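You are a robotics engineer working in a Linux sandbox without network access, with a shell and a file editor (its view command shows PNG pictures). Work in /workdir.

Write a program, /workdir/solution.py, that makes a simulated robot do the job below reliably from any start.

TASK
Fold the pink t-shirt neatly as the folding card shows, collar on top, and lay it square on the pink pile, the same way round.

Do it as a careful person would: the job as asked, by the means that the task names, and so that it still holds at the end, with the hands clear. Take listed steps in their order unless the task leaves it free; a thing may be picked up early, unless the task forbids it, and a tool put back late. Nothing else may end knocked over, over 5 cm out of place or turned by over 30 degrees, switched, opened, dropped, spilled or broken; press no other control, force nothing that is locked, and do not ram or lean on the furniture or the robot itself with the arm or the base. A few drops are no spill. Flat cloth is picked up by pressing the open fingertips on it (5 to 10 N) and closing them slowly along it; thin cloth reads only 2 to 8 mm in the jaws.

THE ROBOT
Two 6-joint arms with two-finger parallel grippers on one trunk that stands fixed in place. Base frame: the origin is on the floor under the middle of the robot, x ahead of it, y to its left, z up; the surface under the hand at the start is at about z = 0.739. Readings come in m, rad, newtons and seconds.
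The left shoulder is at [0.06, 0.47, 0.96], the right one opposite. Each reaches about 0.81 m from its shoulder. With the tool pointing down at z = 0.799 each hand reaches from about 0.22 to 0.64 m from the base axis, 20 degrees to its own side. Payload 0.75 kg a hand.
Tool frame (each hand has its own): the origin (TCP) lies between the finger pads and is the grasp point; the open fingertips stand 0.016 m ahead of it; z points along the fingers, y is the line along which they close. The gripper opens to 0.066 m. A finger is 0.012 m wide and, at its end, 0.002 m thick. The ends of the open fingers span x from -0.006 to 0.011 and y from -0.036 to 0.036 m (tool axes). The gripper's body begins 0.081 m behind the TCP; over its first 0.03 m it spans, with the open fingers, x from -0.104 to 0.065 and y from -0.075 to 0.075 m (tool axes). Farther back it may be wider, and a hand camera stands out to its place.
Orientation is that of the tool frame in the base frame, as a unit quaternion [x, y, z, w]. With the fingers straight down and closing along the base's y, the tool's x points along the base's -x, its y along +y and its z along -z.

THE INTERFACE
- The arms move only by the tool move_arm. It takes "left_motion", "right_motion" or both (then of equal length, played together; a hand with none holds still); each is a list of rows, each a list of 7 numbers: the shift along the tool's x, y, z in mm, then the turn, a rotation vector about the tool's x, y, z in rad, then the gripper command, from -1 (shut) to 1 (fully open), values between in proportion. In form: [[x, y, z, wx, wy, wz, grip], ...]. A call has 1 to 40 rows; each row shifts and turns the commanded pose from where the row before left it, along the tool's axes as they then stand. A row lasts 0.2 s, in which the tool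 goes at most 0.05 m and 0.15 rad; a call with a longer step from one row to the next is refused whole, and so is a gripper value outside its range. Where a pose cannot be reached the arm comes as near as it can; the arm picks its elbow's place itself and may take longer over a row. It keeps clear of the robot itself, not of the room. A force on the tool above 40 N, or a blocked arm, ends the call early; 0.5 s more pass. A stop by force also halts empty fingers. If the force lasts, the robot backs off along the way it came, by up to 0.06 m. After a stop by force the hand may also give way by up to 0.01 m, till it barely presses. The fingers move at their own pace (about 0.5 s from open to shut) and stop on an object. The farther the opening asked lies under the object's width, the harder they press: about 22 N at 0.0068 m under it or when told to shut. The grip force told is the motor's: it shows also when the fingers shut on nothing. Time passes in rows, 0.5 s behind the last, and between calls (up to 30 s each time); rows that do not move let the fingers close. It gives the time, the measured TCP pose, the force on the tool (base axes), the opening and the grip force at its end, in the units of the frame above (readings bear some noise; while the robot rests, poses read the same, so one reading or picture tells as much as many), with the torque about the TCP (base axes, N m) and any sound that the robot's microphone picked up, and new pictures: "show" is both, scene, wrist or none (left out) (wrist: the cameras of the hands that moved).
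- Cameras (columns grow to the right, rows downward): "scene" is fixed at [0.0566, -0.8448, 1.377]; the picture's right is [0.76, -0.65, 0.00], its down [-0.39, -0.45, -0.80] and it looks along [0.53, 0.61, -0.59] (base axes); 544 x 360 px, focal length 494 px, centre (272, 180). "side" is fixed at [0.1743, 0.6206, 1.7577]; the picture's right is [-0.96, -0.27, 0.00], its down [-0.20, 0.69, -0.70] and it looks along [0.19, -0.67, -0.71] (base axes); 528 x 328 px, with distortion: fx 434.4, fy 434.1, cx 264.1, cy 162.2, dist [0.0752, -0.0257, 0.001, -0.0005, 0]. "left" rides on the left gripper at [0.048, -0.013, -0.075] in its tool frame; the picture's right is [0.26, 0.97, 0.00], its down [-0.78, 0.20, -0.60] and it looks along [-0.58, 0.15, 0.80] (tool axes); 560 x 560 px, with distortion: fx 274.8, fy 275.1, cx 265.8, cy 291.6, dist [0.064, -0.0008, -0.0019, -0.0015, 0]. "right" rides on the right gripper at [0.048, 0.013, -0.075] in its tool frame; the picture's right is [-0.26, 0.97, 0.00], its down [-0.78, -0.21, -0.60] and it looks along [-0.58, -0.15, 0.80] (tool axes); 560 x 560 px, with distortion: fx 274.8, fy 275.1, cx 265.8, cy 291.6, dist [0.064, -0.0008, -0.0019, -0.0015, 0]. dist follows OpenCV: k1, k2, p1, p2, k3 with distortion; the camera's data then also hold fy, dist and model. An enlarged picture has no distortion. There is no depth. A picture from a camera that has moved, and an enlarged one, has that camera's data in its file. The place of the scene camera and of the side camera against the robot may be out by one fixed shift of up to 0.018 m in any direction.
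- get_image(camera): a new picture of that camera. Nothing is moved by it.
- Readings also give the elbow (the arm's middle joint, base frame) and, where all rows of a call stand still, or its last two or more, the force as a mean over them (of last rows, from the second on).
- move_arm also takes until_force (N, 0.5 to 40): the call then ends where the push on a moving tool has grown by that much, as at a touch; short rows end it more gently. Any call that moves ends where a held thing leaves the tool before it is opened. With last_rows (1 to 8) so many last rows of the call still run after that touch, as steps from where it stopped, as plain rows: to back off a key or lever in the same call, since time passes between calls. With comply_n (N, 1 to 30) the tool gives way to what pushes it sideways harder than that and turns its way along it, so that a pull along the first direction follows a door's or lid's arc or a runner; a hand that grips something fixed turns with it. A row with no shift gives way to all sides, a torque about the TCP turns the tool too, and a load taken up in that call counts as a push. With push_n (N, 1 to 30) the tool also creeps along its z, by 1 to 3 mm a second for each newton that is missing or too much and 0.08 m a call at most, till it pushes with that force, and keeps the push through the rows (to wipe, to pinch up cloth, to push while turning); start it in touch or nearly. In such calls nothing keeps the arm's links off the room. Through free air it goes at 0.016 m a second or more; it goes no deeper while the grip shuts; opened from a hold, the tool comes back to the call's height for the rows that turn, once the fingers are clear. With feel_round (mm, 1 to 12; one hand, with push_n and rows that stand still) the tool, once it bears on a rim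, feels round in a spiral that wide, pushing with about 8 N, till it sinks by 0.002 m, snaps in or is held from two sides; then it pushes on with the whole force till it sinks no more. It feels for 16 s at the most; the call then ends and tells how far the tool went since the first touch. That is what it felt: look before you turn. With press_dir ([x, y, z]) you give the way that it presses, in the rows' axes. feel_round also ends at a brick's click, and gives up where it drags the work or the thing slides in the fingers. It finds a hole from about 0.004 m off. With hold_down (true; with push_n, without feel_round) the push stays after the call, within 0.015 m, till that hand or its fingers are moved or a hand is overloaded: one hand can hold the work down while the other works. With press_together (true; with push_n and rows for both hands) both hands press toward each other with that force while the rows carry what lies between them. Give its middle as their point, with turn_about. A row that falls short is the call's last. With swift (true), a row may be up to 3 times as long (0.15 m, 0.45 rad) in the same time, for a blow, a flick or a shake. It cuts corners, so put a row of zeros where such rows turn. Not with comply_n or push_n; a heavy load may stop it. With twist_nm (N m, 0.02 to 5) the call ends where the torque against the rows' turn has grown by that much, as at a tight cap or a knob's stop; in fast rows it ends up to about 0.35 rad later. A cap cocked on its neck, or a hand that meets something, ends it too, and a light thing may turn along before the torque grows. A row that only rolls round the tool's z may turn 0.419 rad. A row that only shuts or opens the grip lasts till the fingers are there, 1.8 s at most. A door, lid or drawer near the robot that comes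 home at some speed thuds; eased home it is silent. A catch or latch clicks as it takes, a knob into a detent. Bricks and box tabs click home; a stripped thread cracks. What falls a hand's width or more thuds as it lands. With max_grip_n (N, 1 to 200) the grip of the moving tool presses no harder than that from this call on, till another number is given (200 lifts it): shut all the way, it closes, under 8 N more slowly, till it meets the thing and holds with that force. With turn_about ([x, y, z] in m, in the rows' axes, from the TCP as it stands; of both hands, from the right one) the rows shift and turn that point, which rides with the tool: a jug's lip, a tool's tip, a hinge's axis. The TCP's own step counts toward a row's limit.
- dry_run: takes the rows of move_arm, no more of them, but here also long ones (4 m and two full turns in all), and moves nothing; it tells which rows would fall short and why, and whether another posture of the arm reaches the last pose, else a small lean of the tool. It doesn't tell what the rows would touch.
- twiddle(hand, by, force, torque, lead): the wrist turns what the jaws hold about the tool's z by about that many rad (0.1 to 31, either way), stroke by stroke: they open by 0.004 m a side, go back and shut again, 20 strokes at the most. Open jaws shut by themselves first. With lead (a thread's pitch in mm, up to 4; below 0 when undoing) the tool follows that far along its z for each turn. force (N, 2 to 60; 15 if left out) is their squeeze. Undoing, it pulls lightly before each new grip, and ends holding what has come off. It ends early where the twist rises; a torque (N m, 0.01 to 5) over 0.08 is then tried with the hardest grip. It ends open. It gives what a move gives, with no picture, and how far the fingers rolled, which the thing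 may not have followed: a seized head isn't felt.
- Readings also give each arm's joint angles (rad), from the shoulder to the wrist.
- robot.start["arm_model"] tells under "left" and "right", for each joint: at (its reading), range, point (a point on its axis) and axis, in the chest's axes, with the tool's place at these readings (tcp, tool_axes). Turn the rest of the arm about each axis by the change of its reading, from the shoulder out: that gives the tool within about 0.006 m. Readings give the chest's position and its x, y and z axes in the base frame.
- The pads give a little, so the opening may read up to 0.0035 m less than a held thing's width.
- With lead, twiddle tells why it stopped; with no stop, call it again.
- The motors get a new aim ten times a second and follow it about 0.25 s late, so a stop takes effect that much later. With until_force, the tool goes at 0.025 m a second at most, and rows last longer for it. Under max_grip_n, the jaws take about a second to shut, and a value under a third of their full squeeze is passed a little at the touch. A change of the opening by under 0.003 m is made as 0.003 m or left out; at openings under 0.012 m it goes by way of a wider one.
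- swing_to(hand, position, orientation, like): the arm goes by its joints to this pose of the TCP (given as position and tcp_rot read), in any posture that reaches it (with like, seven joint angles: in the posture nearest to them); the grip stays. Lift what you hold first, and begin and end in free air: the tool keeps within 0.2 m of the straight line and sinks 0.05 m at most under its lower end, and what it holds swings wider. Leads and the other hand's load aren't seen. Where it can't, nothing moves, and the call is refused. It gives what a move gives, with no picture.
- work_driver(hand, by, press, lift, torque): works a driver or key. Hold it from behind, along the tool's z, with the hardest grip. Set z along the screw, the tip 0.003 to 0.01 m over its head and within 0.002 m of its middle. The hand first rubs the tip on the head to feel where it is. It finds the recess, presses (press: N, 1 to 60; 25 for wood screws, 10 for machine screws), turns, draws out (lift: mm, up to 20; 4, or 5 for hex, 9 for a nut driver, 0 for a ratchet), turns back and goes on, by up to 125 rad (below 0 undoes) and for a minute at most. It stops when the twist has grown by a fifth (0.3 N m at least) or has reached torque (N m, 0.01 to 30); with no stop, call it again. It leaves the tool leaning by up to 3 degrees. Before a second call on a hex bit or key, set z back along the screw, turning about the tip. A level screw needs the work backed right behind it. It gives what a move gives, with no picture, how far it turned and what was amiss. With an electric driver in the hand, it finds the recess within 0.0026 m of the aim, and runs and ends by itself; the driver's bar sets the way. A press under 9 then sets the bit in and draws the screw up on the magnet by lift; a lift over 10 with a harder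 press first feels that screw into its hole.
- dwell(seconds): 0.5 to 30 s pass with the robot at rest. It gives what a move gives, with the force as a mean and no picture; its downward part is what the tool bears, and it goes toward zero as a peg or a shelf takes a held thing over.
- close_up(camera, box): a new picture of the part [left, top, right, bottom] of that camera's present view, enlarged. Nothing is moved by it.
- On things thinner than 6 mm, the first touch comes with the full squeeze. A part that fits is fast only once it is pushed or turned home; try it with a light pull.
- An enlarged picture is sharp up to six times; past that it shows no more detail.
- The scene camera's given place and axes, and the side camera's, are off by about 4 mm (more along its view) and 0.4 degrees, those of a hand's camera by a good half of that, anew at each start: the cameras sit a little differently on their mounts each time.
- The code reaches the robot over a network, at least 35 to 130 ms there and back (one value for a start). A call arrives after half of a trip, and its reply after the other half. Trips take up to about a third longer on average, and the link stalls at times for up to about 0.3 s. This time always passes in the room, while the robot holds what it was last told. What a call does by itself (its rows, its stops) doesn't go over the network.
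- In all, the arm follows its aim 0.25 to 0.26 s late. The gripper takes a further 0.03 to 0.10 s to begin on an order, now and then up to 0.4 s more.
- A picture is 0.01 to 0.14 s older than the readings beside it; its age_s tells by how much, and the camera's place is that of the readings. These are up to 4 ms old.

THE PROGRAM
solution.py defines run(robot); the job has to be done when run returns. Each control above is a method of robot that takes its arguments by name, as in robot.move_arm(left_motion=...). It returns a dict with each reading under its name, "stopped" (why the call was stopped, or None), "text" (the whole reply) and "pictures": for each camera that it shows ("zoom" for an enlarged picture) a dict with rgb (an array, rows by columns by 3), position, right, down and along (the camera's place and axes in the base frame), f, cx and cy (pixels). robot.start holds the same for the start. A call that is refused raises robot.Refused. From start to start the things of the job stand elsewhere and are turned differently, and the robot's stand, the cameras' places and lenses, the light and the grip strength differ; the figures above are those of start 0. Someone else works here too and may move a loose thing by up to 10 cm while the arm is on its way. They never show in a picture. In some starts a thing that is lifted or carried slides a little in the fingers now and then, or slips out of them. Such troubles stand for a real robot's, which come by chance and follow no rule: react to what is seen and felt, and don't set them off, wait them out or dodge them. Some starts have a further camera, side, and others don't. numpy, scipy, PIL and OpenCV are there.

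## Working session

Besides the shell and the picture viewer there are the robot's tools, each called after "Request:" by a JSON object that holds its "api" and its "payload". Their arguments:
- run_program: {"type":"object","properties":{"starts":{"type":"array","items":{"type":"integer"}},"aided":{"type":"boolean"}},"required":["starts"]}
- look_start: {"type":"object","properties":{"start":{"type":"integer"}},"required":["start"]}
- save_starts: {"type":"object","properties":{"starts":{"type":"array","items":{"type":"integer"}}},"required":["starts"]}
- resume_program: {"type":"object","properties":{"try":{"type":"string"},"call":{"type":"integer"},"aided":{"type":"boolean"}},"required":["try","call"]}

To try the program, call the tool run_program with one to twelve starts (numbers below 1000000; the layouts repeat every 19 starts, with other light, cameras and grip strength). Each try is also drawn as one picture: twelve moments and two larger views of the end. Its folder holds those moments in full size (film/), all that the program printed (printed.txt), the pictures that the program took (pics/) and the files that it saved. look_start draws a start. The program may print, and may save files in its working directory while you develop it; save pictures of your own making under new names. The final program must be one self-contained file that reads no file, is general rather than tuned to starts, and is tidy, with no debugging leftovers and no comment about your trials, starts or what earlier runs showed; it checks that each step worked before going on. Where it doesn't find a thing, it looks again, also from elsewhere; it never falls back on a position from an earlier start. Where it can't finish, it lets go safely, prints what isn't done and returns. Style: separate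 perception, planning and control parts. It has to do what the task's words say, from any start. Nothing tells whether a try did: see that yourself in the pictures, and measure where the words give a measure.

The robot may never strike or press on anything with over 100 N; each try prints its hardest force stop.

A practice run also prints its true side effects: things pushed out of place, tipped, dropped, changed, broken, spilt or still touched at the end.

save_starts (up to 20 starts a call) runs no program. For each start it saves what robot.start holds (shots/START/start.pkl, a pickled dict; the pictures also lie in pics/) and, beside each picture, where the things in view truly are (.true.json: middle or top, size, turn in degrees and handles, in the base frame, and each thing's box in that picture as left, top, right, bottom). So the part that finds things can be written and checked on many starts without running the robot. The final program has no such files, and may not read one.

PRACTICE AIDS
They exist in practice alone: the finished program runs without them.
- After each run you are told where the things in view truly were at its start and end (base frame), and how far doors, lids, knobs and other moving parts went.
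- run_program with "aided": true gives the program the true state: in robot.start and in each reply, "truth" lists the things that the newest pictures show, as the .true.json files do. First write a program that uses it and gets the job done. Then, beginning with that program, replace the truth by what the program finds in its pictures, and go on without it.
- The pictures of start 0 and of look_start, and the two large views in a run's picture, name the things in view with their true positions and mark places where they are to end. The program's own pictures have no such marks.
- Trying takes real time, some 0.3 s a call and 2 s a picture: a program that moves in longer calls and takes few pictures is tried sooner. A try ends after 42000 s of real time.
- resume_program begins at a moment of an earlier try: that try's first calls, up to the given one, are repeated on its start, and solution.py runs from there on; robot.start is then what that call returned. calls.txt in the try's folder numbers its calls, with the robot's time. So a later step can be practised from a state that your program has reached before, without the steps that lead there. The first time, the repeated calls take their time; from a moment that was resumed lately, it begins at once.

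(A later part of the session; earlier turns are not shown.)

```bash
cd /workdir && cat dev/build.sh && wc -l dev/src/* && cat dev/src/a* dev/src/b*
```

```text
#!/bin/bash
cd /workdir; if [ $# -gt 0 ]; then cat dev/src/*.py dev/devlog.py "$@" > solution.py; else cat dev/src/*.py > solution.py; fi
cat dev/src/*.py > dev/sol.py; python3 -m py_compile solution.py; date
  229 dev/src/a_geometry.py
  337 dev/src/b_perception.py
  183 dev/src/c_planning.py
  150 dev/src/d_control.py
  373 dev/src/e_task.py
 1272 total
"""Fold a t-shirt as the folding card shows and lay it square on its pile."""
import re
from collections import namedtuple
from contextlib import suppress
from functools import cached_property, partial

import cv2
import numpy as np
from scipy import ndimage
from scipy.optimize import least_squares
from scipy.spatial.transform import Rotation

HANDS = ("left", "right")
SIDE = {"left": 1, "right": -1}
UP = np.array([0.0, 0.0, 1.0])
FINGERS_DOWN = np.diag([-1.0, 1.0, -1.0])
TIP = np.array([0.0025, 0.0, 0.016])  # middle of the fingertips in the tool frame
FULL_OPENING = 0.066
NOMINAL_TABLE = 0.74


class Trouble(Exception):
    """A step did not work."""


class Setback(Trouble):
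    """A move broke off: the fingers missed or lost the cloth, or an arm was stopped."""


# ----------------------------------------------------------------------------------------------
# Geometry
# ----------------------------------------------------------------------------------------------

Pose = namedtuple("Pose", "p R")


def unit(v):
    v = np.asarray(v, float)
    return v / np.linalg.norm(v)


def turn(rotvec):
    return cv2.Rodrigues(np.asarray(rotvec, float))[0]


def rotvec(matrix):
    return Rotation.from_matrix(matrix).as_rotvec()


def heading(angle):
    return np.array([np.cos(angle), np.sin(angle), 0.0])


def bearing(v):
    return np.arctan2(v[1], v[0])


def wrap(angle):
    return (angle + np.pi) % (2 * np.pi) - np.pi


def tool_axes(yaw, lean=0.0, toward=0.0):
    """Fingers down, turned by yaw, then leaned so that they point toward a bearing."""
    return turn(np.cross(heading(toward), UP) * lean) @ turn(UP * yaw) @ FINGERS_DOWN


def between(a, b, t):
    return Pose(a.p + (b.p - a.p) * t, turn(rotvec(b.R @ a.R.T) * t) @ a.R)


def steps_between(a, b, shift, angle):
    """How many steps of at most this shift and angle lead from one pose to another."""
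    return int(max(np.linalg.norm(b.p - a.p) / shift, np.linalg.norm(rotvec(b.R @ a.R.T)) / angle)) + 1


def through(poses, shift):
    """Steps from the first pose through all the others."""
    return [between(a, b, t) for a, b in zip(poses, poses[1:])
            for t in np.linspace(0, 1, steps_between(a, b, shift, 0.12) + 1)[1:]]


def shifted(pose, by):
    return Pose(pose.p + by, pose.R)


class Frame(namedtuple("Frame", "origin yaw")):
    """A level frame on a garment: u runs toward its collar, v to the left."""

    def to_base(self, u, v, height=0.0):
        return self.origin + self.direction(u, v) + np.multiply.outer(height, UP)

    def direction(self, u, v):
        return (np.multiply.outer(u, heading(self.yaw))
                + np.multiply.outer(v, heading(self.yaw + np.pi / 2)))

    def to_local(self, points):
        return ((points - self.origin) @ turn(UP * self.yaw))[..., :2]

    def moved(self, u, v, angle=0.0):
        return Frame(self.to_base(u, v), self.yaw + angle)


def outline_distance(points, polygon):
    """Distance of each point outside a clockwise polygon, and the outward normal there."""
    side = np.roll(polygon, -1, axis=0) - polygon
    offset = points[:, None] - polygon
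    along = np.clip((offset * side).sum(-1) / (side * side).sum(-1), 0, 1)
    gap = np.linalg.norm(offset - along[..., None] * side, axis=-1)
    rows, nearest = np.arange(len(points)), gap.argmin(1)
    normal = (side[:, ::-1] * [-1, 1] / np.linalg.norm(side, axis=1)[:, None])[nearest]
    angles = np.arctan2(offset[..., 1], offset[..., 0])
    inside = np.abs(wrap(np.roll(angles, -1, axis=1) - angles).sum(1)) > np.pi
    return gap[rows, nearest] * np.where(inside, -1, 1), normal


def clipped(polygon, normal, limit):
    """The part of a polygon that reaches no farther than a limit along a normal."""
    beyond, corners = polygon @ normal - limit, []
    for a, b, at_a, at_b in zip(polygon, np.roll(polygon, -1, axis=0), beyond, np.roll(beyond, -1)):
        if at_a < 0:
            corners.append(a)
        if (at_a < 0) != (at_b < 0):
            corners.append(a + (b - a) * at_a / (at_a - at_b))
    return np.array(corners)


class ArmModel:
    """An arm as its motors read it, and the errors that set the true hand apart from that.

    errors: joint offsets (6), sag of four joints under weight (4), shift of the base (3),
    shift and turn of the hand camera on its mount (6).
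    """

    ERROR_SPREAD = np.r_[0.02, 0.015, 0.02, 0.06, 0.04, 0.06, 0.008, 0.012, 0.03, 0.02,
                         [0.004] * 3, [0.002] * 3, [0.005] * 3]
    REACH = 0.587  # from the shoulder to the wrist, with the elbow still a little bent
    HAND = 0.216  # from the wrist to the fingertips
    STAND = 0.255  # the gripper's body has to stay this far ahead to clear the robot's stand
    MARGINS = np.array([0.02, 0.055, 0.02, 0.02, 0.02, 0.02])  # the sagging shoulder meets its stop early

    def __init__(self, start, hand):
        model, chest = start["arm_model"][hand], np.array(start["chest position"])
        self.used = [i for i, axis in enumerate(model["axis"]) if np.linalg.norm(axis) > 0.5]
        self.home = np.array(model["at"])[self.used]
        self.limits = np.array(model["range"])[self.used]
        self.points = np.array(model["point"])[self.used] + chest
        self.axes = [unit(model["axis"][i]) for i in self.used]
        self.tool = Pose(model["tcp"] + chest, turn(rotvec(np.array(model["tool_axes"]).T)))
        self.shoulder = self.points[1]
        self.errors = np.zeros(len(self.ERROR_SPREAD))

    def forward(self, q):
        """The TCP's pose at these joint angles, and its Jacobian."""
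        R, t, points, axes = np.eye(3), np.zeros(3), [], []
        for point, axis, angle in zip(self.points, self.axes, q - self.home):
            points.append(R @ point + t)
            axes.append(R @ axis)
            joint = turn(axis * angle)
            R, t = R @ joint, t + R @ (point - joint @ point)
        pose = Pose(R @ self.tool.p + t, R @ self.tool.R)
        return pose, np.vstack([np.cross(axes, pose.p - np.array(points)).T, np.transpose(axes)])

    def true_forward(self, q):
        """The TCP's true pose, its Jacobian, and how the errors move the hand camera about it."""
        levers = self.forward(q)[1][2, 1:5]
        offsets = self.errors[:6] + np.r_[0, self.errors[6:10] * levers, 0]
        pose, jacobian = self.forward(q + offsets)
        by_errors = np.hstack([jacobian, jacobian[:, 1:5] * levers, np.eye(6, 3),
                               np.kron(np.eye(2), pose.R)])
        return shifted(pose, self.errors[10:13]), jacobian, by_errors

    def corrected(self, q, read):
        """Where a pose that rides on the hand truly is, given where it is read."""
        nominal, true = self.forward(q)[0], self.true_forward(q)[0]
        R = true.R @ nominal.R.T
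        return Pose(true.p + R @ (read.p - nominal.p), R @ read.R)

    def corrected_camera(self, q, read):
        tool = self.forward(q)[0]
        R = turn(tool.R @ self.errors[16:])
        place = tool.p + tool.R @ self.errors[13:16] + R @ (read.p - tool.p)
        return self.corrected(q, Pose(place, R @ read.R))

    def stretch(self, tip):
        """How far the wrist is beyond the arm's reach with the fingertips at a pose."""
        return np.linalg.norm(tip.p - self.HAND * tip.R[:, 2] - self.shoulder) - self.REACH

    def crowding(self, tip):
        """How far the gripper's body is too near the stand."""
        return self.STAND - (tip.p - 0.14 * tip.R[:, 2])[0]

    def strain(self, tip):
        return max(self.stretch(tip), self.crowding(tip), 0.0)

    def leaned(self, tip):
        """A fingertip pose, leaned about the closing line as far as it takes to reach it."""
        return min((Pose(tip.p, tip.R @ turn([0, lean, 0]))
                    for lean in sorted(np.linspace(-0.8, 0.8, 81), key=abs)), key=self.strain)

    def within_reach(self, tip):
        """A fingertip pose, leaned as far as it takes to clear the stand and to reach it."""
        for _ in range(3):
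            tip = Pose(tip.p, turn([0, np.clip(self.crowding(tip) / 0.14, 0, 0.3), 0]) @ tip.R)
            if self.stretch(tip) > 0:
                way, fingers = tip.p - self.shoulder, tip.R[:, 2]
                far = np.linalg.norm(way)
                allowed = (far ** 2 + self.HAND ** 2 - self.REACH ** 2) / (2 * far * self.HAND)
                lean = np.arccos(fingers @ way / far) - np.arccos(min(allowed, 0.97))
                tip = Pose(tip.p, turn(unit(np.cross(fingers, way)) * lean) @ tip.R)
        return tip

    def solve(self, tip, q):
        """Joint angles near q that truly bring the fingertips to a pose; its place comes first."""
        low, high = self.limits.T + [self.MARGINS, -self.MARGINS]
        weight = np.array([1, 1, 1, 0.03, 0.03, 0.03])
        for _ in range(40):
            tool, jacobian, _ = self.true_forward(q)
            miss = np.r_[tip.p - tool.p - tool.R @ TIP, rotvec(tip.R @ tool.R.T)] * weight
            jacobian[:3] += np.cross(jacobian[3:].T, tool.R @ TIP).T
            jacobian *= weight[:, None]
            for _ in range(2):
                step = jacobian.T @ np.linalg.solve(jacobian @ jacobian.T + 1e-5 * np.eye(6), miss)
                jacobian[:, ((q <= low) & (step < 0)) | ((q >= high) & (step > 0))] = 0
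            if np.abs(step).max() < 1e-4:
                break
            q = np.clip(q + step * min(1, 0.15 / np.abs(step).max()), low, high)
        return q


# ----------------------------------------------------------------------------------------------
# Perception
# ----------------------------------------------------------------------------------------------

def mirrored(half):
    """An outline in metres from its left half in millimetres."""
    half = np.array(half) / 1000
    return np.vstack([half, half[::-1] * [1, -1]])


# Outlines as (toward the collar, to the left): spread, from the hem; folded, from the middle.
PATTERN = mirrored([(0, 150.5), (231, 151), (217, 187), (297, 236), (306, 230), (334, 183),
                    (358, 136), (385, 68), (399, 50), (390, 33), (385, 12)])
PACKET = mirrored([(-103, 82), (70, 82.5), (97, 48), (89, 30), (86, 10)])
PILE = mirrored([(-91, 83), (70, 85), (97, 48), (89, 30), (86, 10)])
NECK = 0.385  # from the hem to the back of the neck
FOLD = 0.0825  # from the middle line to a side fold
MIDDLE = 0.30  # from the hem to the middle of the folded shirt
STAR = -0.034  # from that middle to the star on the chest
CLOTH = 0.003  # height of the spread shirt's outline over the table
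LAYER = 0.021  # height of a folded shirt


class View:
    """A picture with its camera. q holds the joint angles if the camera rides on a hand."""

    def __init__(self, camera, picture, q=None):
        self.camera, self.q, self.rgb = camera, q, np.asarray(picture["rgb"], np.uint8)
        axes = np.column_stack([picture["right"], picture["down"], picture["along"]])
        self.pose = self.read = Pose(np.array(picture["position"], float), turn(rotvec(axes)))
        self.matrix = np.array([[picture["f"], 0, picture["cx"] - 0.5],
                                [0, picture.get("fy", picture["f"]), picture["cy"] - 0.5],
                                [0, 0, 1]])
        self.dist = np.array(picture.get("dist", np.zeros(5)), float)

    def project(self, points):
        x, y, z = np.moveaxis((points - self.pose.p) @ self.pose.R, -1, 0)
        x, y = x / np.maximum(z, 1e-3), y / np.maximum(z, 1e-3)
        k1, k2, p1, p2, k3 = self.dist
        r2 = x * x + y * y
        gain = 1 + r2 * (k1 + r2 * (k2 + r2 * k3))
        bent = np.stack([x * gain + 2 * p1 * x * y + p2 * (r2 + 2 * x * x),
                         y * gain + p1 * (r2 + 2 * y * y) + 2 * p2 * x * y], -1)
        pixels = bent * np.diag(self.matrix)[:2] + self.matrix[:2, 2]
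        return np.where(((z > 0.01) & (r2 < 2.5))[..., None], pixels, -1000.0)

    def rays(self, pixels):
        """Directions in the camera's axes, one unit long along its view."""
        if len(pixels) == 0:
            return np.zeros((0, 3))
        flat = cv2.undistortPoints(np.asarray(pixels, float)[:, None], self.matrix, self.dist)
        return np.column_stack([flat[:, 0], np.ones(len(flat))])

    def on_plane(self, rays, z):
        """Where rays meet a level plane, and how far along the view that is."""
        rays = rays @ self.pose.R.T
        depth = (z - self.pose.p[2]) / np.minimum(rays[:, 2], -0.05)
        return self.pose.p + depth[:, None] * rays, depth

    def sample(self, image, points):
        """An image of this view read at a grid of points; zero outside the picture."""
        pixels = self.project(points).astype(np.float32)
        return cv2.remap(image, pixels[..., 0], pixels[..., 1], cv2.INTER_LINEAR)

    @cached_property
    def smooth(self):
        return cv2.GaussianBlur(self.rgb.astype(np.float32), (0, 0), 1.0)

    @cached_property
    def pink(self):
        red, green, blue = np.moveaxis(self.smooth, -1, 0)
        tint = ((red + blue) / 2 - green) / (red + green + blue + 40)
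        return ndimage.binary_opening((tint > 0.065) & (red > green + 25), iterations=1)

    @cached_property
    def dark(self):
        """The robot's own black parts, without the thin shadows along the cloth's edges."""
        level = np.median(self.smooth[self.pink, 0]) if self.pink.any() else 150
        brightness = np.where(self.pink, 1, self.smooth.max(-1) / level)
        return ndimage.binary_opening(brightness < 0.55, iterations=4) | (brightness < 0.35)

    @cached_property
    def cloth(self):
        """Pink cloth with the prints on it."""
        return ndimage.binary_fill_holes(self.pink) & ~self.dark

    @cached_property
    def evidence(self):
        """1 on cloth, -1 where there is none, 0 where the robot hides the view."""
        hidden = ndimage.binary_dilation(self.dark, iterations=3)
        return (np.where(self.cloth, 1, -1) * ~hidden).astype(np.float32)

    @cached_property
    def edge_rays(self):
        """Rays through the line where cloth meets the background."""
        outlines = cv2.findContours(self.cloth.astype(np.uint8), cv2.RETR_EXTERNAL,
                                    cv2.CHAIN_APPROX_NONE)[0]
        outlines = [outline[::3, 0] for outline in outlines if len(outline) > 80]
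        if not outlines:
            return np.zeros((0, 3))
        pixels = np.vstack(outlines)
        hidden = ndimage.binary_dilation(self.dark, iterations=6, border_value=1)
        pixels = pixels[~hidden[pixels[:, 1], pixels[:, 0]]]
        slope = np.gradient(cv2.GaussianBlur(self.cloth.astype(np.float32), (0, 0), 2))
        normal = -np.column_stack([s[pixels[:, 1], pixels[:, 0]] for s in slope[::-1]])
        normal /= np.linalg.norm(normal, axis=1)[:, None] + 1e-9
        steps = np.arange(-4, 4.1, 0.5)
        across = pixels[:, None] + steps[:, None] * normal[:, None]
        redness = ndimage.map_coordinates(self.smooth[..., 0] - self.smooth[..., 1],
                                          [across[..., 1], across[..., 0]], order=1)
        fall = np.minimum(np.diff(redness, axis=1), 0) ** 2
        offset = fall @ (steps[1:] - 0.25) / (fall.sum(1) + 1e-9)
        return self.rays((pixels + offset[:, None] * normal)[redness[:, -1] < 0.6 * redness[:, 0]])


class Chart:
    """A grid of places on a level plane; rows run along the frame's u, columns along its v."""

    def __init__(self, frame, u_range, v_range, cell):
        self.frame, self.cell = frame, cell
        self.u, self.v = np.arange(*u_range, cell), np.arange(*v_range, cell)

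    def points(self, height=0.0):
        return self.frame.to_base(*np.meshgrid(self.u, self.v, indexing="ij"), height)

    def cloth(self, views, height=0.0):
        """How far the views agree on cloth (1) or on none (-1) at each place."""
        votes = np.array([view.sample(view.evidence, self.points(height)) for view in views])
        return votes.sum(0) / (np.abs(votes).sum(0) + 0.2)


def table_chart(z):
    return Chart(Frame(UP * z, 0.0), (0.0, 0.95), (-0.85, 0.7), 0.005)


def match_outline(chart, cloth, polygon, yaws):
    """The frame in which a polygon covers the cloth best, and how well (1 is perfect)."""
    middle = (polygon.min(0) + polygon.max(0)) / 2
    radius = int(np.linalg.norm(polygon - middle, axis=1).max() / chart.cell) + 8
    best = (-np.inf, None)
    for yaw in yaws:
        corners = (polygon - middle) @ turn(UP * yaw)[:2, :2].T / chart.cell + radius
        inside = cv2.fillPoly(np.zeros((2 * radius + 1,) * 2, np.float32),
                              [np.round(corners[:, ::-1]).astype(np.int32)], 1)
        rim = cv2.dilate(inside, cv2.getStructuringElement(cv2.MORPH_ELLIPSE, (13, 13))) - inside
        score = cv2.filter2D(cloth, -1, (inside / inside.sum() - rim / rim.sum()) / 2,
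                             borderType=cv2.BORDER_CONSTANT)
        row, column = np.unravel_index(score.argmax(), score.shape)
        if score[row, column] > best[0]:
            found = chart.frame.moved(chart.u[row], chart.v[column], yaw).moved(*-middle)
            best = (score[row, column], found)
    return best[::-1]


def find_flat_shirt(views, table):
    """The frame of the spread shirt, with its origin in the middle of the hem, or None."""
    chart = table_chart(table)
    frame, score = match_outline(chart, chart.cloth(views), PATTERN,
                                 np.radians(np.arange(-180, 180, 4)))
    return frame if score > 0.35 else None


class Calibration:
    """Finds the errors of the arms and cameras from views of the spread shirt."""

    FIXED_SPREAD = np.array([0.012] * 3 + [0.008] * 3)
    PLAY = np.array([0.001] * 3 + [0.003] * 3)
    SHIRT_SPREAD = np.array([0.1, 0.1, 0.02, 0.5])

    def __init__(self, models):
        self.models = models
        self.fixed = {"scene": np.zeros(6), "side": np.zeros(6)}

    def place(self, view):
        """Give a view its camera's true pose."""
        if view.camera in self.models:
            view.pose = self.models[view.camera].corrected_camera(view.q, view.read)
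        else:
            error = self.fixed[view.camera]
            view.pose = Pose(view.read.p + error[:3], turn(error[3:]) @ view.read.R)
        return view

    def fit(self, views, shirt):
        """Adjust all errors together; returns the shirt's frame and the share of edges that fit."""
        unknowns = {name: (model.errors, model.ERROR_SPREAD) for name, model in self.models.items()}
        unknowns.update({name: (error, self.FIXED_SPREAD) for name, error in self.fixed.items()})
        unknowns.update({view: (np.zeros(6), self.PLAY) for view in views})
        unknowns["shirt"] = (np.zeros(4), self.SHIRT_SPREAD)
        ends = np.cumsum([len(value) for value, _ in unknowns.values()])
        index = {key: np.arange(end - len(unknowns[key][0]), end) for key, end in zip(unknowns, ends)}
        prior = np.concatenate([spread for _, spread in unknowns.values()]) ** -2.0
        move = unknowns["shirt"][0]
        for scale in np.r_[np.geomspace(0.03, 0.001, 16), [0.001] * 3]:
            frame = Frame(shirt.origin + move[:3], shirt.yaw + move[3])
            normal = np.diag(prior)
            slope = prior * np.concatenate([value for value, _ in unknowns.values()])
            misses = []
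            for view in views:
                miss, noise, jacobian = self._linearise(view, unknowns[view][0], frame)
                weight = (1 + (miss / (2 * scale)) ** 2) ** -2 / (noise ** 2 + 4 * scale ** 2)
                used = np.concatenate([index[view.camera], index[view], index["shirt"]])
                normal[np.ix_(used, used)] += jacobian.T @ (jacobian * weight[:, None])
                slope[used] += jacobian.T @ (miss * weight)
                misses.append(np.abs(miss))
            step = np.linalg.solve(normal, -slope)
            for key, (value, _) in unknowns.items():
                value += step[index[key]]
        for view in views:
            self.place(view)
        misses = np.concatenate(misses)
        return frame, (misses < 0.003).sum() / max((misses < 0.02).sum(), 500)

    def _linearise(self, view, play, frame):
        """How far a view's edges miss the pattern, and how each unknown changes that."""
        self.place(view)
        pivot, by_errors = view.pose.p, np.eye(6)
        if view.camera in self.models:
            (pivot, _), _, by_errors = self.models[view.camera].true_forward(view.q)
        R = turn(play[3:])
        view.pose = Pose(pivot + play[:3] + R @ (view.pose.p - pivot), R @ view.pose.R)
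        points, depth = view.on_plane(view.edge_rays, frame.origin[2] + CLOTH)
        miss, outward = outline_distance(frame.to_local(points), PATTERN)
        outward, sight = frame.direction(*outward.T), points - view.pose.p
        outward[:, 2] = -(outward * sight).sum(1) / np.minimum(sight[:, 2], -0.01)
        by_camera = np.hstack([outward, np.cross(points - pivot, outward)])
        by_shirt = -np.column_stack([outward, np.cross(points - frame.origin, outward)[:, 2]])
        noise = 3 * depth / view.matrix[0, 0] * np.linalg.norm(outward, axis=1)
        return miss, noise, np.hstack([by_camera @ by_errors, by_camera, by_shirt])


def fit_outline(views, frame, polygon, height, reach=0.02, keep=None):
    """Slide a polygon onto the edges seen; returns its frame and the share of edges that fit."""
    points, trust = [], []
    for view in views:
        points.append(view.on_plane(view.edge_rays, frame.origin[2] + height)[0])
        sight = points[-1] - view.pose.p
        trust.append((sight[:, 2] / np.linalg.norm(sight, axis=1)) ** 2)
    points, trust = np.vstack(points), np.concatenate(trust)
    if keep:
        kept = keep(*frame.to_local(points).T)
        points, trust = points[kept], trust[kept]
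    if len(points) < 20:
        return frame, 0.0
    pivot = np.median(frame.to_local(points), axis=0)
    frame, polygon = frame.moved(*pivot), polygon - pivot
    for scale in np.geomspace(reach, 0.002, 12):
        local = frame.to_local(points)
        miss, outward = outline_distance(local, polygon)
        weight = trust * (1 + (miss / (2 * scale)) ** 2) ** -2
        jacobian = np.column_stack([outward, local[:, 0] * outward[:, 1] - local[:, 1] * outward[:, 0]])
        normal = jacobian.T @ (jacobian * weight[:, None]) + np.diag([1, 1, 0.02])
        frame = frame.moved(*np.linalg.solve(normal, jacobian.T @ (miss * weight)))
    return frame.moved(*-pivot), (np.abs(miss) < 0.005).sum() / max((np.abs(miss) < 0.03).sum(), 40)


def refind(views, frame, polygon, height):
    """A garment's frame and fit near where it was, or else wherever it now lies best."""
    chart = Chart(frame, (-0.25, 0.55), (-0.4, 0.4), 0.004)
    moved, _ = match_outline(chart, chart.cloth(views, height), polygon, np.radians(np.arange(-30, 31, 3)))
    near, far = (fit_outline(views, guess, polygon, height) for guess in (frame, moved))
    plausible = np.linalg.norm(far[0].origin - frame.origin) < 0.13
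    return far if plausible and far[1] > near[1] + 0.1 else near


def misfit(views, frame, polygon, height, ignore=None):
    """How far the cloth sticks out of an outline, and how far it falls short of it."""
    chart = Chart(frame, *np.column_stack([polygon.min(0) - 0.08, polygon.max(0) + 0.08]), 0.002)
    points, cloth = chart.points(height), chart.cloth(views, height)
    beyond = outline_distance(frame.to_local(points).reshape(-1, 2), polygon)[0].reshape(cloth.shape)
    if ignore is not None:
        cloth[(np.abs(ignore.to_local(points)) < [0.125, 0.125]).all(-1)] = 0
    patches = ndimage.label(ndimage.binary_opening(cloth > 0.5, iterations=2))[0]
    own = np.isin(patches, patches[(beyond < -0.02) & (patches > 0)])
    bare = ndimage.binary_opening(cloth < -0.5, iterations=4)
    bare = ndimage.binary_propagation(bare & (beyond > 0), mask=bare)
    if not own.any():
        return np.inf, np.inf
    return beyond[own].max(), -beyond[bare].min(initial=0.0)


def find_star(view, frame, height):
    """The frame of the star on a folded shirt, along the point nearest to a guess, or None."""
    chart = Chart(frame, (-0.11, 0.11), (-0.11, 0.11), 0.001)
    prints = view.sample((view.cloth & ~view.pink).astype(np.float32), chart.points(height)) > 0.5
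    depth, patches = ndimage.distance_transform_edt(prints) * chart.cell, ndimage.label(prints)[0]
    if depth.max() < 0.009:
        return None
    rows, columns = np.nonzero(patches == patches.flat[depth.argmax()])
    spots = chart.u[rows] + 1j * chart.v[columns]
    middle = spots.mean()
    return frame.moved(middle.real, middle.imag, np.angle(((spots - middle) ** 5).sum()) / 5)


def spot_piles(views, shirt):
    """The likeliest places of a pile beside the spread shirt, best first."""
    chart = table_chart(shirt.origin[2])
    cloth = chart.cloth(views, 1.5 * LAYER)
    beyond = outline_distance(shirt.to_local(chart.points()).reshape(-1, 2), PATTERN)[0]
    cloth[beyond.reshape(cloth.shape) < 0.03] = 0
    for _ in range(2):
        place, score = match_outline(chart, cloth, PILE, np.radians(np.arange(-45, 45, 5)))
        if score < 0.4:
            return
        yield place
        cloth[np.linalg.norm(place.to_local(chart.points()), axis=-1) < 0.1] = -1


def read_pile(view, guess):
    """The frame of a pile's top, seen from above a guess at its foot, or None."""
    chart = Chart(guess, (-0.22, 0.22), (-0.22, 0.22), 0.004)
    cloth = chart.cloth([view], 1.5 * LAYER)
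    foot, _ = match_outline(chart, cloth, PILE, np.radians(np.arange(-90, 90, 4)))
    star = find_star(view, foot, 1.5 * LAYER)
    if star is None:
        return None
    collar = bearing(foot.origin - star.origin) - guess.yaw
    foot, _ = match_outline(chart, cloth, PILE, collar + np.radians(np.arange(-30, 31, 2)))
    fits = []
    for height in LAYER * np.arange(1, 6):  # the higher the pile, the larger it looks
        top, share = fit_outline([view], Frame(foot.origin + UP * height, foot.yaw), PILE, -LAYER / 2, 0.01)
        edges = top.to_local(view.on_plane(view.edge_rays, top.origin[2] - LAYER / 2)[0])
        fits.append((np.minimum(np.abs(outline_distance(edges, PILE)[0]), 0.01).sum(), share, top))
    _, share, top = min(fits, key=lambda fit: fit[0])
    return top if share > 0.5 else None


def room_behind(view, pile, table):
    """How far ahead the table is clear on a pile's inner side: to the card, known by its print."""
    grey = view.smooth.mean(-1)
    paper = cv2.morphologyEx(grey, cv2.MORPH_CLOSE, np.ones((9, 9)))
    solid = view.cloth | ndimage.binary_opening(view.dark, iterations=4)
    ink = (grey < 0.75 * paper) & ~ndimage.binary_dilation(solid, np.ones((3, 3)), iterations=14)
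    ahead, aside, _ = (view.on_plane(view.rays(np.argwhere(ink)[:, ::-1]), table)[0] - pile.origin).T
    ahead = np.sort(ahead[(ahead > 0.12) & (np.abs(aside + 0.1 * np.sign(pile.origin[1])) < 0.2)])
    return pile.origin[0] + (ahead[30] - 0.035 if len(ahead) > 30 else 0.14)
```

View /tmp/m.png

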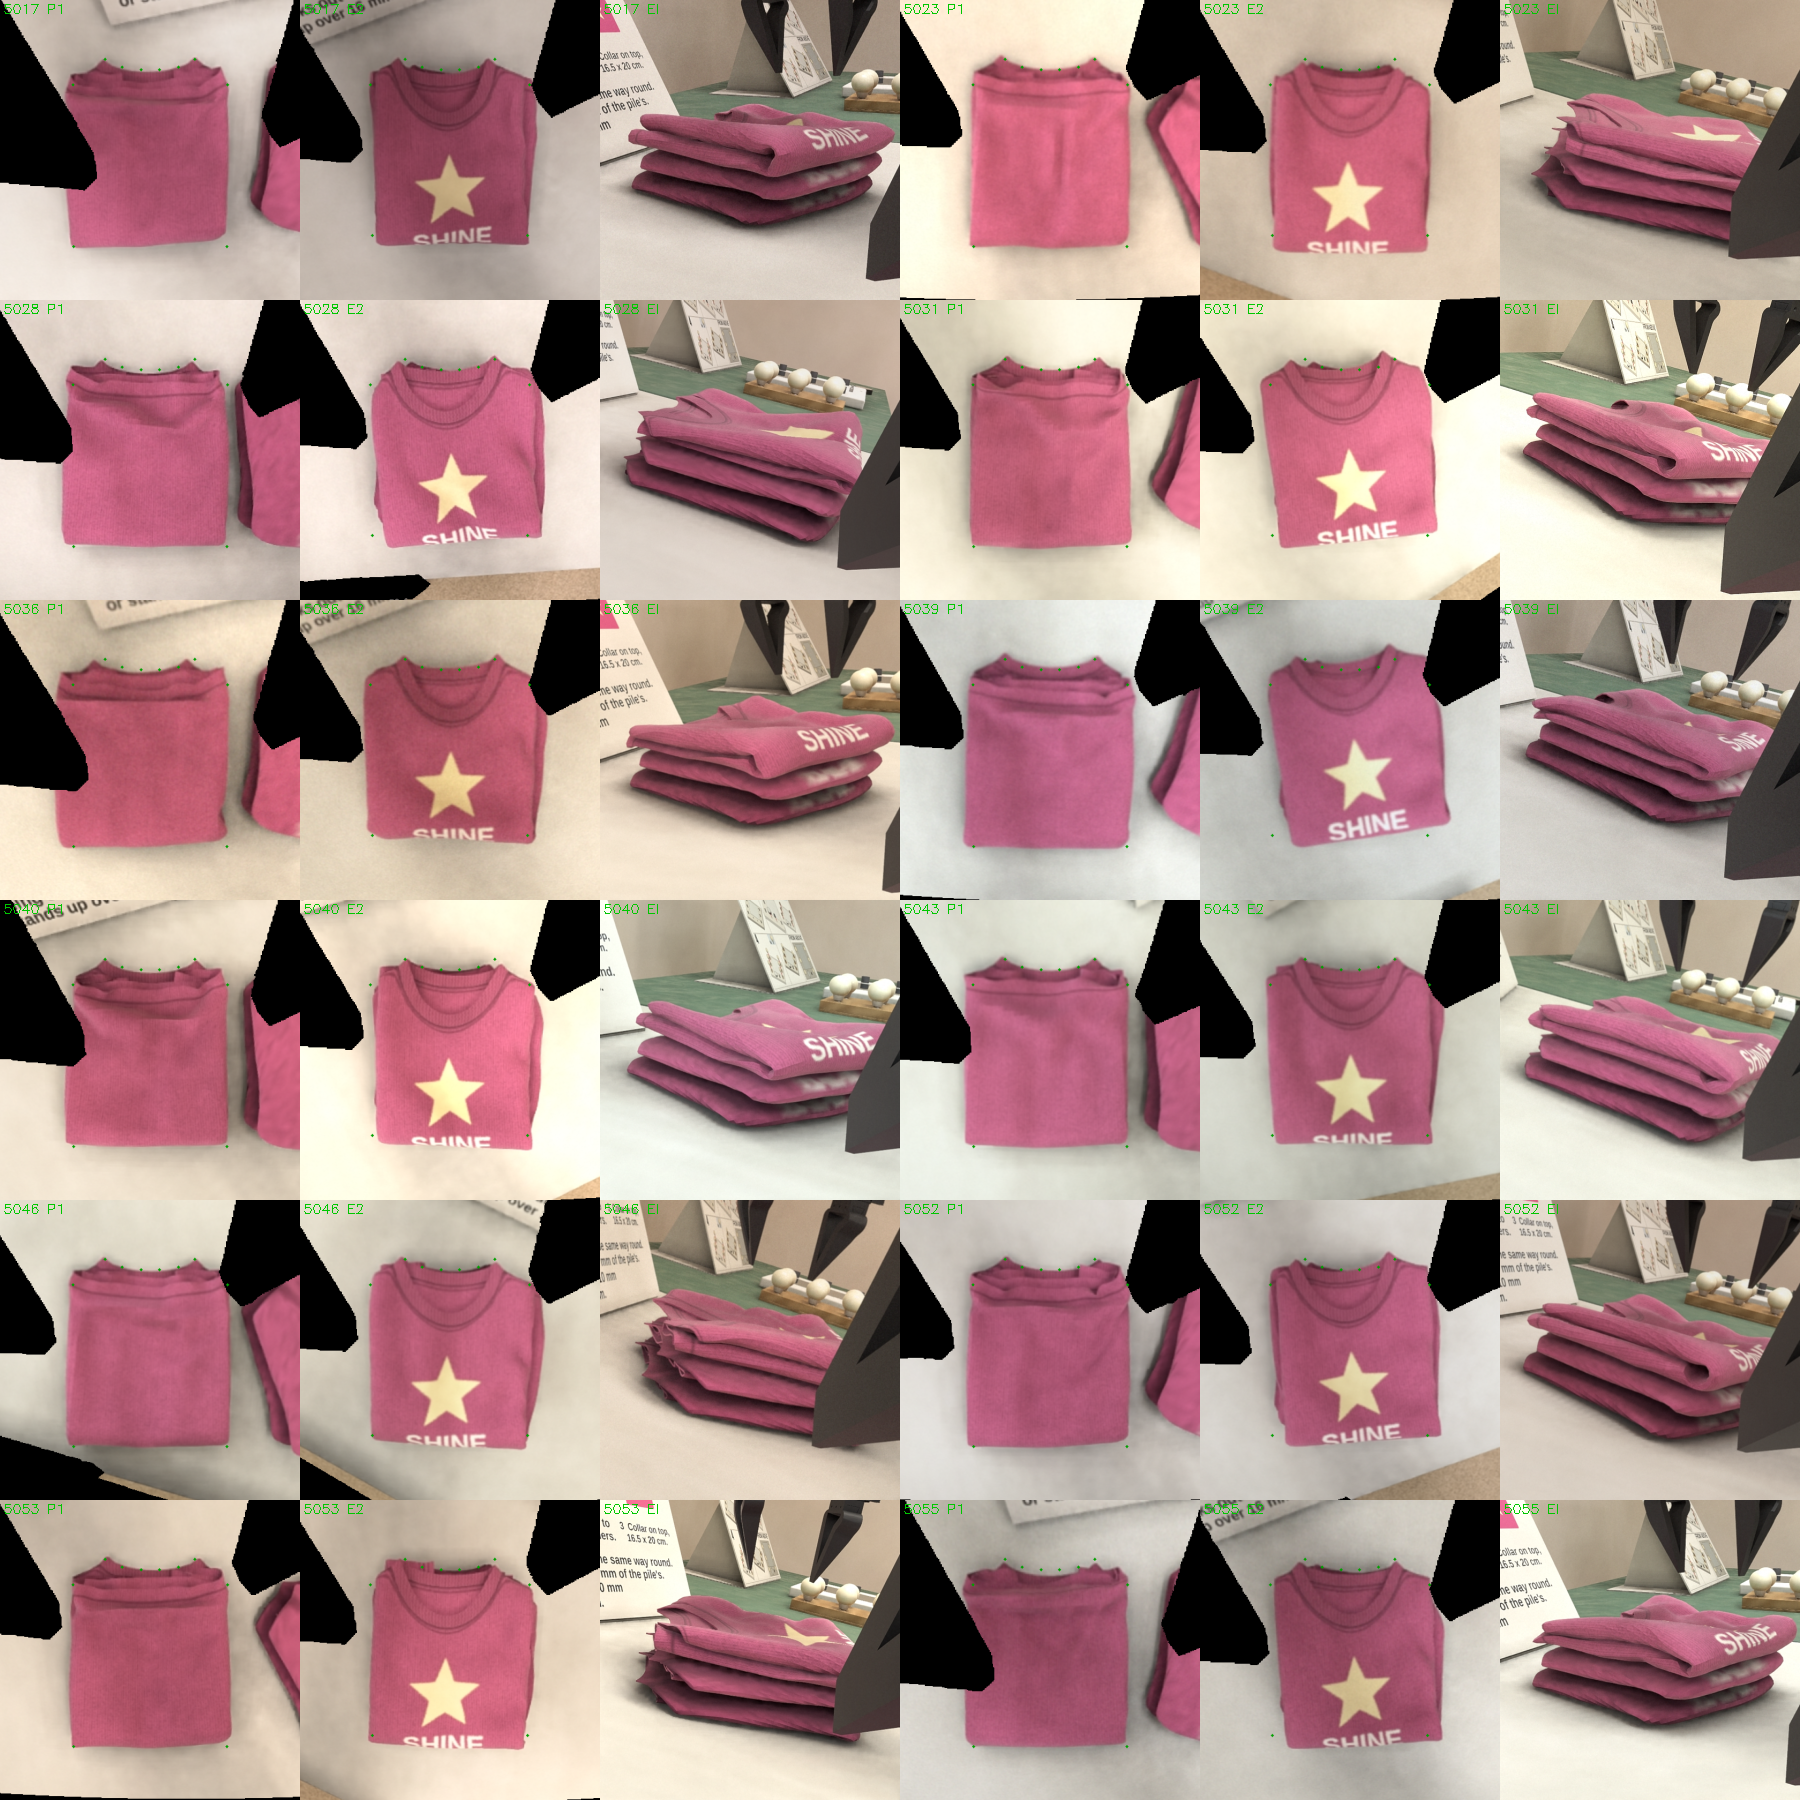

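```bash
cd /workdir && cat dev/src/c* dev/src/d*
```

```text
# ----------------------------------------------------------------------------------------------
# Planning
# ----------------------------------------------------------------------------------------------

# Left hand's place and yaw in degrees, and the spot of the shirt that it points at; mirrored for the right.
SURVEY = [((0.30, 0.16, 1.05), -20, (0.22, 0.00)), ((0.42, 0.20, 1.02), 25, (0.25, 0.05)),
          ((0.30, 0.26, 0.95), -60, (0.20, 0.05)), ((0.27, 0.14, 0.93), -10, (0.10, 0.05)),
          ((0.44, 0.24, 0.92), -85, (0.28, 0.10)), ((0.40, 0.14, 0.93), -20, (0.33, 0.03))]
ACROSS = 0.06  # how far past the robot's middle an upright hand reaches with ease
HEM_LINE = 0.287  # how far ahead the hem has to lie to be pinched from the robot's side
NOSE = 0.08  # room on the table that the gripper's body needs ahead of the fingers, by the sloping card
SPLAY = 0.26  # lean that keeps the grippers apart when they work side by side
TOWING = np.radians(55)  # how far a side is swung up while the shirt is towed by it


def aimed(place, yaw, target):
    """The fingertips at a place, pointing at a target."""
    sight = unit(target - place)
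    return Pose(np.array(place, float), tool_axes(yaw, min(np.arccos(-sight[2]), 0.8), bearing(sight)))


def survey_poses(shirt):
    offset = np.clip((shirt.to_base(0.2, 0) - [0.44, 0, 0]) * [0.7, 0.5, 0], [-0.01, -0.06, 0], 0.06)
    return [{name: aimed(place * np.array([1, SIDE[name], 1]) + offset, np.radians(yaw) * SIDE[name],
                         shirt.to_base(u, v * SIDE[name])) for name in HANDS}
            for place, yaw, (u, v) in SURVEY]


def overview_poses(middle):
    """Both hands over the work, with their cameras looking inward."""
    above = np.array([min(middle.origin[0], 0.46), np.clip(middle.origin[1], -0.02, 0.04),
                      middle.origin[2] + 0.27])
    return {name: aimed(above + [0, 0.16 * SIDE[name], 0], -1.75 * SIDE[name],
                        middle.to_base(0, 0.07 * SIDE[name])) for name in HANDS}


def plan_view_pose(name, model, frame):
    """One hand with its camera as straight over a folded shirt as the arm reaches."""
    level = Frame(frame.origin, np.clip(wrap(frame.yaw), -0.6, 0.6))
    pose = aimed(level.to_base(0.035, 0, 0.235), level.yaw - 0.26 * SIDE[name], level.to_base(-0.065, 0))
    return shifted(pose, heading(bearing(model.shoulder - pose.p)) * 0.8 * max(model.stretch(pose), 0))


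def rest_pose(name, table):
    return Pose(np.array([0.33, 0.2 * SIDE[name], table + 0.27]), FINGERS_DOWN)


def jaw_yaw(across, near=0.0):
    """The yaw nearest to another at which the fingers close along a direction."""
    return near + wrap(2 * (bearing(across) - np.pi / 2 - near)) / 2


class Pinch:
    """One hand's way to pinch up an edge of a garment.

    The outer fingertip lands on the table just beyond the edge and the inner one on the cloth; the
    tool is tilted so that both touch. The inner one then stays while the outer one scoops the edge
    up. edge and outward are given in the garment's frame.
    """

    GAP = 0.009

    def __init__(self, edge, outward, bite, thickness, yaw=0.0, lean=0.0):
        self.edge, self.outward, self.yaw, self.lean = np.array(edge), unit(outward), yaw, lean
        self.span, self.thickness = bite + self.GAP, thickness
        self.opening, self.tilt = np.hypot(thickness, self.span), np.arctan2(thickness, self.span)
        self.held = self.edge - bite * self.outward

    def pose(self, model, frame, height=0.0):
        """The open fingertips' pose on the cloth, or over it."""
        outward = frame.direction(*self.outward)
        across = UP * np.sin(self.tilt) - outward * np.cos(self.tilt)
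        place = frame.to_base(*self.edge, height) + outward * self.GAP + across * self.opening / 2
        axes = tool_axes(jaw_yaw(outward, self.yaw), self.tilt, bearing(-outward))
        return model.leaned(Pose(place, axes @ turn([0, self.lean, 0])))

    def stroke(self, frame):
        """How the hand moves while it shuts."""
        return -(self.span / 2 - 0.003) * frame.direction(*self.outward) - UP * self.thickness / 2


def side_pinches(near):
    """The near hand takes the cuff; the other reaches across for the side seam by the hem."""
    side, far = SIDE[near], HANDS[near == "left"]
    return {near: Pinch((0.284, 0.228 * side), (-0.52, 0.85 * side), 0.016, 0.002),
            far: Pinch((0.025, 0.1505 * side), (0, side), 0.020, 0.0015)}


def hem_pinches():
    return {name: Pinch((0, 0.065 * side), (-0.94, 0.34 * side), 0.022, 0.005, side * np.pi / 2, SPLAY)
            for name, side in SIDE.items()}


def hem_poses(shirt, u, height, apart, yaw=np.pi / 2):
    """Both hands side by side over the shirt."""
    return {name: Pose(shirt.to_base(u, side * apart / 2, height),
                       tool_axes(shirt.yaw + side * yaw, SPLAY, shirt.yaw - side * np.pi / 2))
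            for name, side in SIDE.items()}


def packet_pinch(model, packet, side, deeper=0.0):
    """The more the fingers are tilted, the less they shear the two halves; but it costs reach."""
    spare = -model.stretch(Pose(packet.to_base(0, FOLD * side), FINGERS_DOWN))
    tilted = np.interp(spare, [0.01, 0.1], [0, 1])
    return Pinch((0.006, FOLD * side), (0, side), 0.028 - 0.003 * tilted + deeper,
                 0.0075 + 0.0135 * tilted + deeper / 3)


def towed(shirt, y):
    """Where a sideways pull that brings the hem to y leaves the shirt.

    Limp cloth follows only a little turn and forward shift for each length that it is pulled.
    """
    way = abs(y - shirt.origin[1])
    yaw = shirt.yaw - np.clip(shirt.yaw, -2 * way, 2 * way)
    x = shirt.origin[0] + np.clip(HEM_LINE - shirt.origin[0], -0.1 * way, 0.15 * way)
    return Frame(np.array([x, y, shirt.origin[2]]), yaw)


def side_arc(shirt, held, phase):
    """Where a held spot of a side goes as that side swings over by an angle, never taut."""
    u, v = held
    hinge = FOLD + np.interp(u, [0, MIDDLE], [-0.002, 0.010])  # the bend takes up some cloth
    radius = abs(v) - hinge
    return shirt.to_base(u, np.sign(v) * (hinge + radius * np.cos(phase)),
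                         0.011 + 0.003 * phase + 0.72 * radius * np.sin(phase))


def side_swing(start, shirt, held, axes, phases):
    """Fingertip poses from where a hand is, along a side's arc, to new tool axes."""
    off, end = start.p - side_arc(shirt, held, phases[0]), Pose(start.p, axes)
    return [Pose(side_arc(shirt, held, phase) + off * max(0, 1 - 2 * t), between(start, end, t).R)
            for phase, t in zip(phases, np.linspace(0, 1, len(phases)))][1:]


def beside(pile, side, model, table, nearest, farthest):
    """Where the packet lies, face down, to be turned over onto the pile like a page.

    It is as nearly parallel to the pile as the table's edge, the card and the arm's reach allow.
    """
    def cost(place):
        pose = packet_pinch(model, place, side).pose(model, place)
        lean, askew = pose.R[:, 2] @ heading(place.yaw), abs(place.yaw - pile.yaw)
        depth = place.to_base(*np.vstack([PACKET, (NOSE - 0.1 * lean, 0.16 * side)]).T)[:, 0]
        excess = max(nearest - depth.min(), depth.max() - farthest, 0.1 * (lean - 0.44) + model.strain(pose), 0)
        return 20 * excess + askew + 3 * askew ** 2

    foot = Frame(np.r_[pile.origin[:2], table], pile.yaw)
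    return min((foot.moved(0, 0, off).moved(0.003, side * (0.193 + 0.07 * abs(off)))
                for off in np.linspace(-0.8, 0.8, 81)), key=cost)


def page_turn(start, pinch, packet, pile, farthest):
    """Fingertip poses that stand the packet up against the pile and draw it over on top.

    Its lower edge never hangs free, or the side would drop open. The fingers roll over with it, as
    far as the card and the table let the gripper, so that its two halves stay in line.
    """
    def axes(frame, lean):
        return turn(frame.direction(side, 0) * (pinch.tilt + lean)) @ turn(UP * (frame.yaw - packet.yaw)) @ start.R

    def clear(lean):
        nose = pile.to_base(NOSE, -side * (FOLD + 0.12 * np.sin(lean)))
        return nose[0] < farthest and axes(pile, lean)[2, 2] < -0.39

    u, side = pinch.held[0], np.sign(pinch.held[1])
    lean = max(filter(clear, np.linspace(0.5, 1.15, 14)), default=0.5)
    end = pile.moved(u + 0.04 * side * (packet.yaw - pile.yaw), -pinch.held[1] - 0.022 * side)
    return through([start,
                    Pose(packet.to_base(u, 0.04 * side, 0.05), start.R),
                    Pose(packet.to_base(u, -0.03 * side, 0.109), axes(packet, -0.2)),
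                    Pose(packet.to_base(u, -0.10 * side, 0.124), axes(packet, 0.2)),
                    Pose(end.to_base(0, 0.10 * side, 0.106), axes(pile, 0.6 * lean)),
                    Pose(end.to_base(0, 0.04 * side, 0.074), axes(pile, 0.9 * lean)),
                    Pose(end.to_base(0, 0, 0.018), axes(pile, lean))], 0.022)


def smoothing_pose(model, shirt, side, height, way=0.0):
    """The open fingertips over one side of a folded shirt, short of its thick shoulders."""
    return Pose(shirt.to_base(-0.015, side * (0.048 + way), height),
                tool_axes(jaw_yaw(heading(shirt.yaw), bearing(shirt.origin - model.shoulder))))


# ----------------------------------------------------------------------------------------------
# Control
# ----------------------------------------------------------------------------------------------

class Hand:
    """Turns true fingertip poses into commands for one arm, leading its joints by their friction."""

    FRICTION_LEAD = np.array([0.002, 0.009, 0.009, 0.004, 0.002, 0.005])

    def __init__(self, name, start):
        self.name, self.model = name, ArmModel(start, name)
        self.update(start)
        self.opening = self.read_opening
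        self.restart()

    def update(self, reply):
        self.q = np.array(reply[f"{self.name}_joint angles"])[self.model.used]
        self.read = Pose(np.array(reply[f"{self.name}_position"]),
                         Rotation.from_quat(reply[f"{self.name}_tcp_rot"]).as_matrix())
        self.force = np.array(reply[f"{self.name}_contact_force"])
        self.read_opening = reply[f"{self.name}_opening"]

    def restart(self):
        """Take up from where the hand is."""
        self.command, self.aim, self.aim_q = self.read, self.tip, self.q
        self.lead, self.trim = np.zeros(6), np.zeros(3)

    @property
    def tip(self):
        tool = self.model.corrected(self.q, self.read)
        return shifted(tool, tool.R @ TIP)

    @property
    def holds(self):
        return self.opening == 0 and self.read_opening > 0.0004

    def command_for(self, aim):
        """The next pose to command; the tool leans outward where the arm is too short."""
        self.trim = self.trim * np.exp(-np.linalg.norm(aim.p - self.aim.p) / 0.08)
        q = self.model.solve(self.model.within_reach(shifted(aim, self.trim)), self.aim_q)
        self.lead = np.clip(self.lead + (q - self.aim_q) / 0.004, -1, 1)
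        self.aim, self.aim_q = aim, q
        return self.model.forward(q + self.lead * self.FRICTION_LEAD)[0]

    def row(self, command, opening):
        row = [*(self.command.R.T @ (command.p - self.command.p) * 1000),
               *rotvec(self.command.R.T @ command.R),
               np.clip(2 * opening / FULL_OPENING - 1, -1, 1)]
        self.command, self.opening = command, opening
        return [float(value) for value in row]


class Rig:
    """Both arms and the cameras."""

    def __init__(self, robot):
        self.robot = robot
        self.hands = {name: Hand(name, robot.start) for name in HANDS}
        self.models = {name: hand.model for name, hand in self.hands.items()}
        self.calibration = Calibration(self.models)

    def views(self, reply):
        return [self.calibration.place(View(name, picture, self.hands[name].q if name in HANDS else None))
                for name, picture in (reply.get("pictures") or {}).items()]

    def look(self, *cameras):
        return [view for camera in cameras for view in self.views(self.robot.get_image(camera=camera))]

    def follow(self, paths, openings=None):
        """Play equally long lists of fingertip poses, while the jaws go evenly to new openings."""
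        hands, openings = [self.hands[name] for name in paths], openings or {}
        holding = [hand for hand in hands if hand.holds and not openings.get(hand.name)]
        count = len(paths[hands[0].name])
        grips = [np.linspace(hand.opening, openings.get(hand.name, hand.opening), count + 1)[1:]
                 for hand in hands]
        done = 0
        while done < count:
            rows, reached = [], []
            for i in range(done, count):
                before = np.array([hand.aim_q for hand in hands])
                legs = [(hand.command, hand.command_for(paths[hand.name][i])) for hand in hands]
                joint_turn = np.abs([hand.aim_q for hand in hands] - before).max()
                parts = max(int(joint_turn / 0.3) + 1, *(steps_between(*leg, 0.048, 0.145) for leg in legs))
                for part in range(1, parts + 1):
                    rows.append([hand.row(between(*leg, part / parts), grip[i])
                                 for hand, leg, grip in zip(hands, legs, grips)])
                    reached.append(i)
            stopped_in = self._play(hands, rows)
            if not all(hand.holds for hand in holding):
                raise Setback("the cloth slipped out of the fingers")
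            done = count if stopped_in is None else max(reached[stopped_in], done + 1)

    def _play(self, hands, rows):
        """Send rows; returns the row in which a change of the grip ended them, or None."""
        for first in range(0, len(rows), 40):
            reply = self.robot.move_arm(**{f"{hand.name}_motion": list(motion) for hand, motion
                                           in zip(hands, zip(*rows[first:first + 40]))})
            stop = reply["stopped"]
            for hand in self.hands.values():
                hand.update(reply)
            for hand in hands:
                if stop or f"{hand.name} hand out of reach" in reply["text"]:
                    hand.restart()
            if stop and "left the tool" not in stop:
                raise Setback(f"the arm was stopped ({stop})")
            if stop:
                row = re.search(r"row (\d+)", stop)
                return min(first + (int(row[1]) if row else 40), len(rows)) - 1
        return None

    def glide(self, goals, openings=None, step=0.035, rows=1):
        """Go straight to a pose with each of the hands named."""
        starts = {name: self.hands[name].aim for name in goals}
        rows = max(rows, *(steps_between(starts[name], goals[name], step, 0.12) for name in goals))
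        self.follow({name: [between(starts[name], goal, (i + 1) / rows) for i in range(rows)]
                     for name, goal in goals.items()}, openings)

    def shift(self, shifts, openings=None, step=0.035, rows=1):
        self.glide({name: shifted(self.hands[name].aim, by) for name, by in shifts.items()},
                   openings, step, rows)

    def stay(self, names, openings=None, rows=1):
        self.shift(dict.fromkeys(names, 0.0), openings, rows=rows)

    def settle(self, names, tolerance=0.002, axes=(1, 1, 1)):
        """Trim the commands until the fingertips are where they are aimed."""
        for _ in range(2):
            misses = {name: (self.hands[name].aim.p - self.hands[name].tip.p) * axes for name in names}
            off = [name for name in names if np.linalg.norm(misses[name]) > tolerance]
            if not off:
                return
            for name in off:
                self.hands[name].trim += np.clip(0.8 * misses[name], -0.015, 0.015)
            self.stay(off)

    def press(self, names, force):
        """Sink from just over a surface until the fingertips bear on it with about this force."""
        for _ in range(8):
            shifts = {}
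            for name in names:
                hand = self.hands[name]
                missing = force - hand.force[2]
                if missing > 1.5:
                    reach = np.linalg.norm((hand.aim.p - hand.model.shoulder)[:2])
                    shifts[name] = -UP * np.clip(missing * 0.002 * reach ** 2, 0.001, 0.004)
            if not shifts:
                return
            self.shift(shifts)
```

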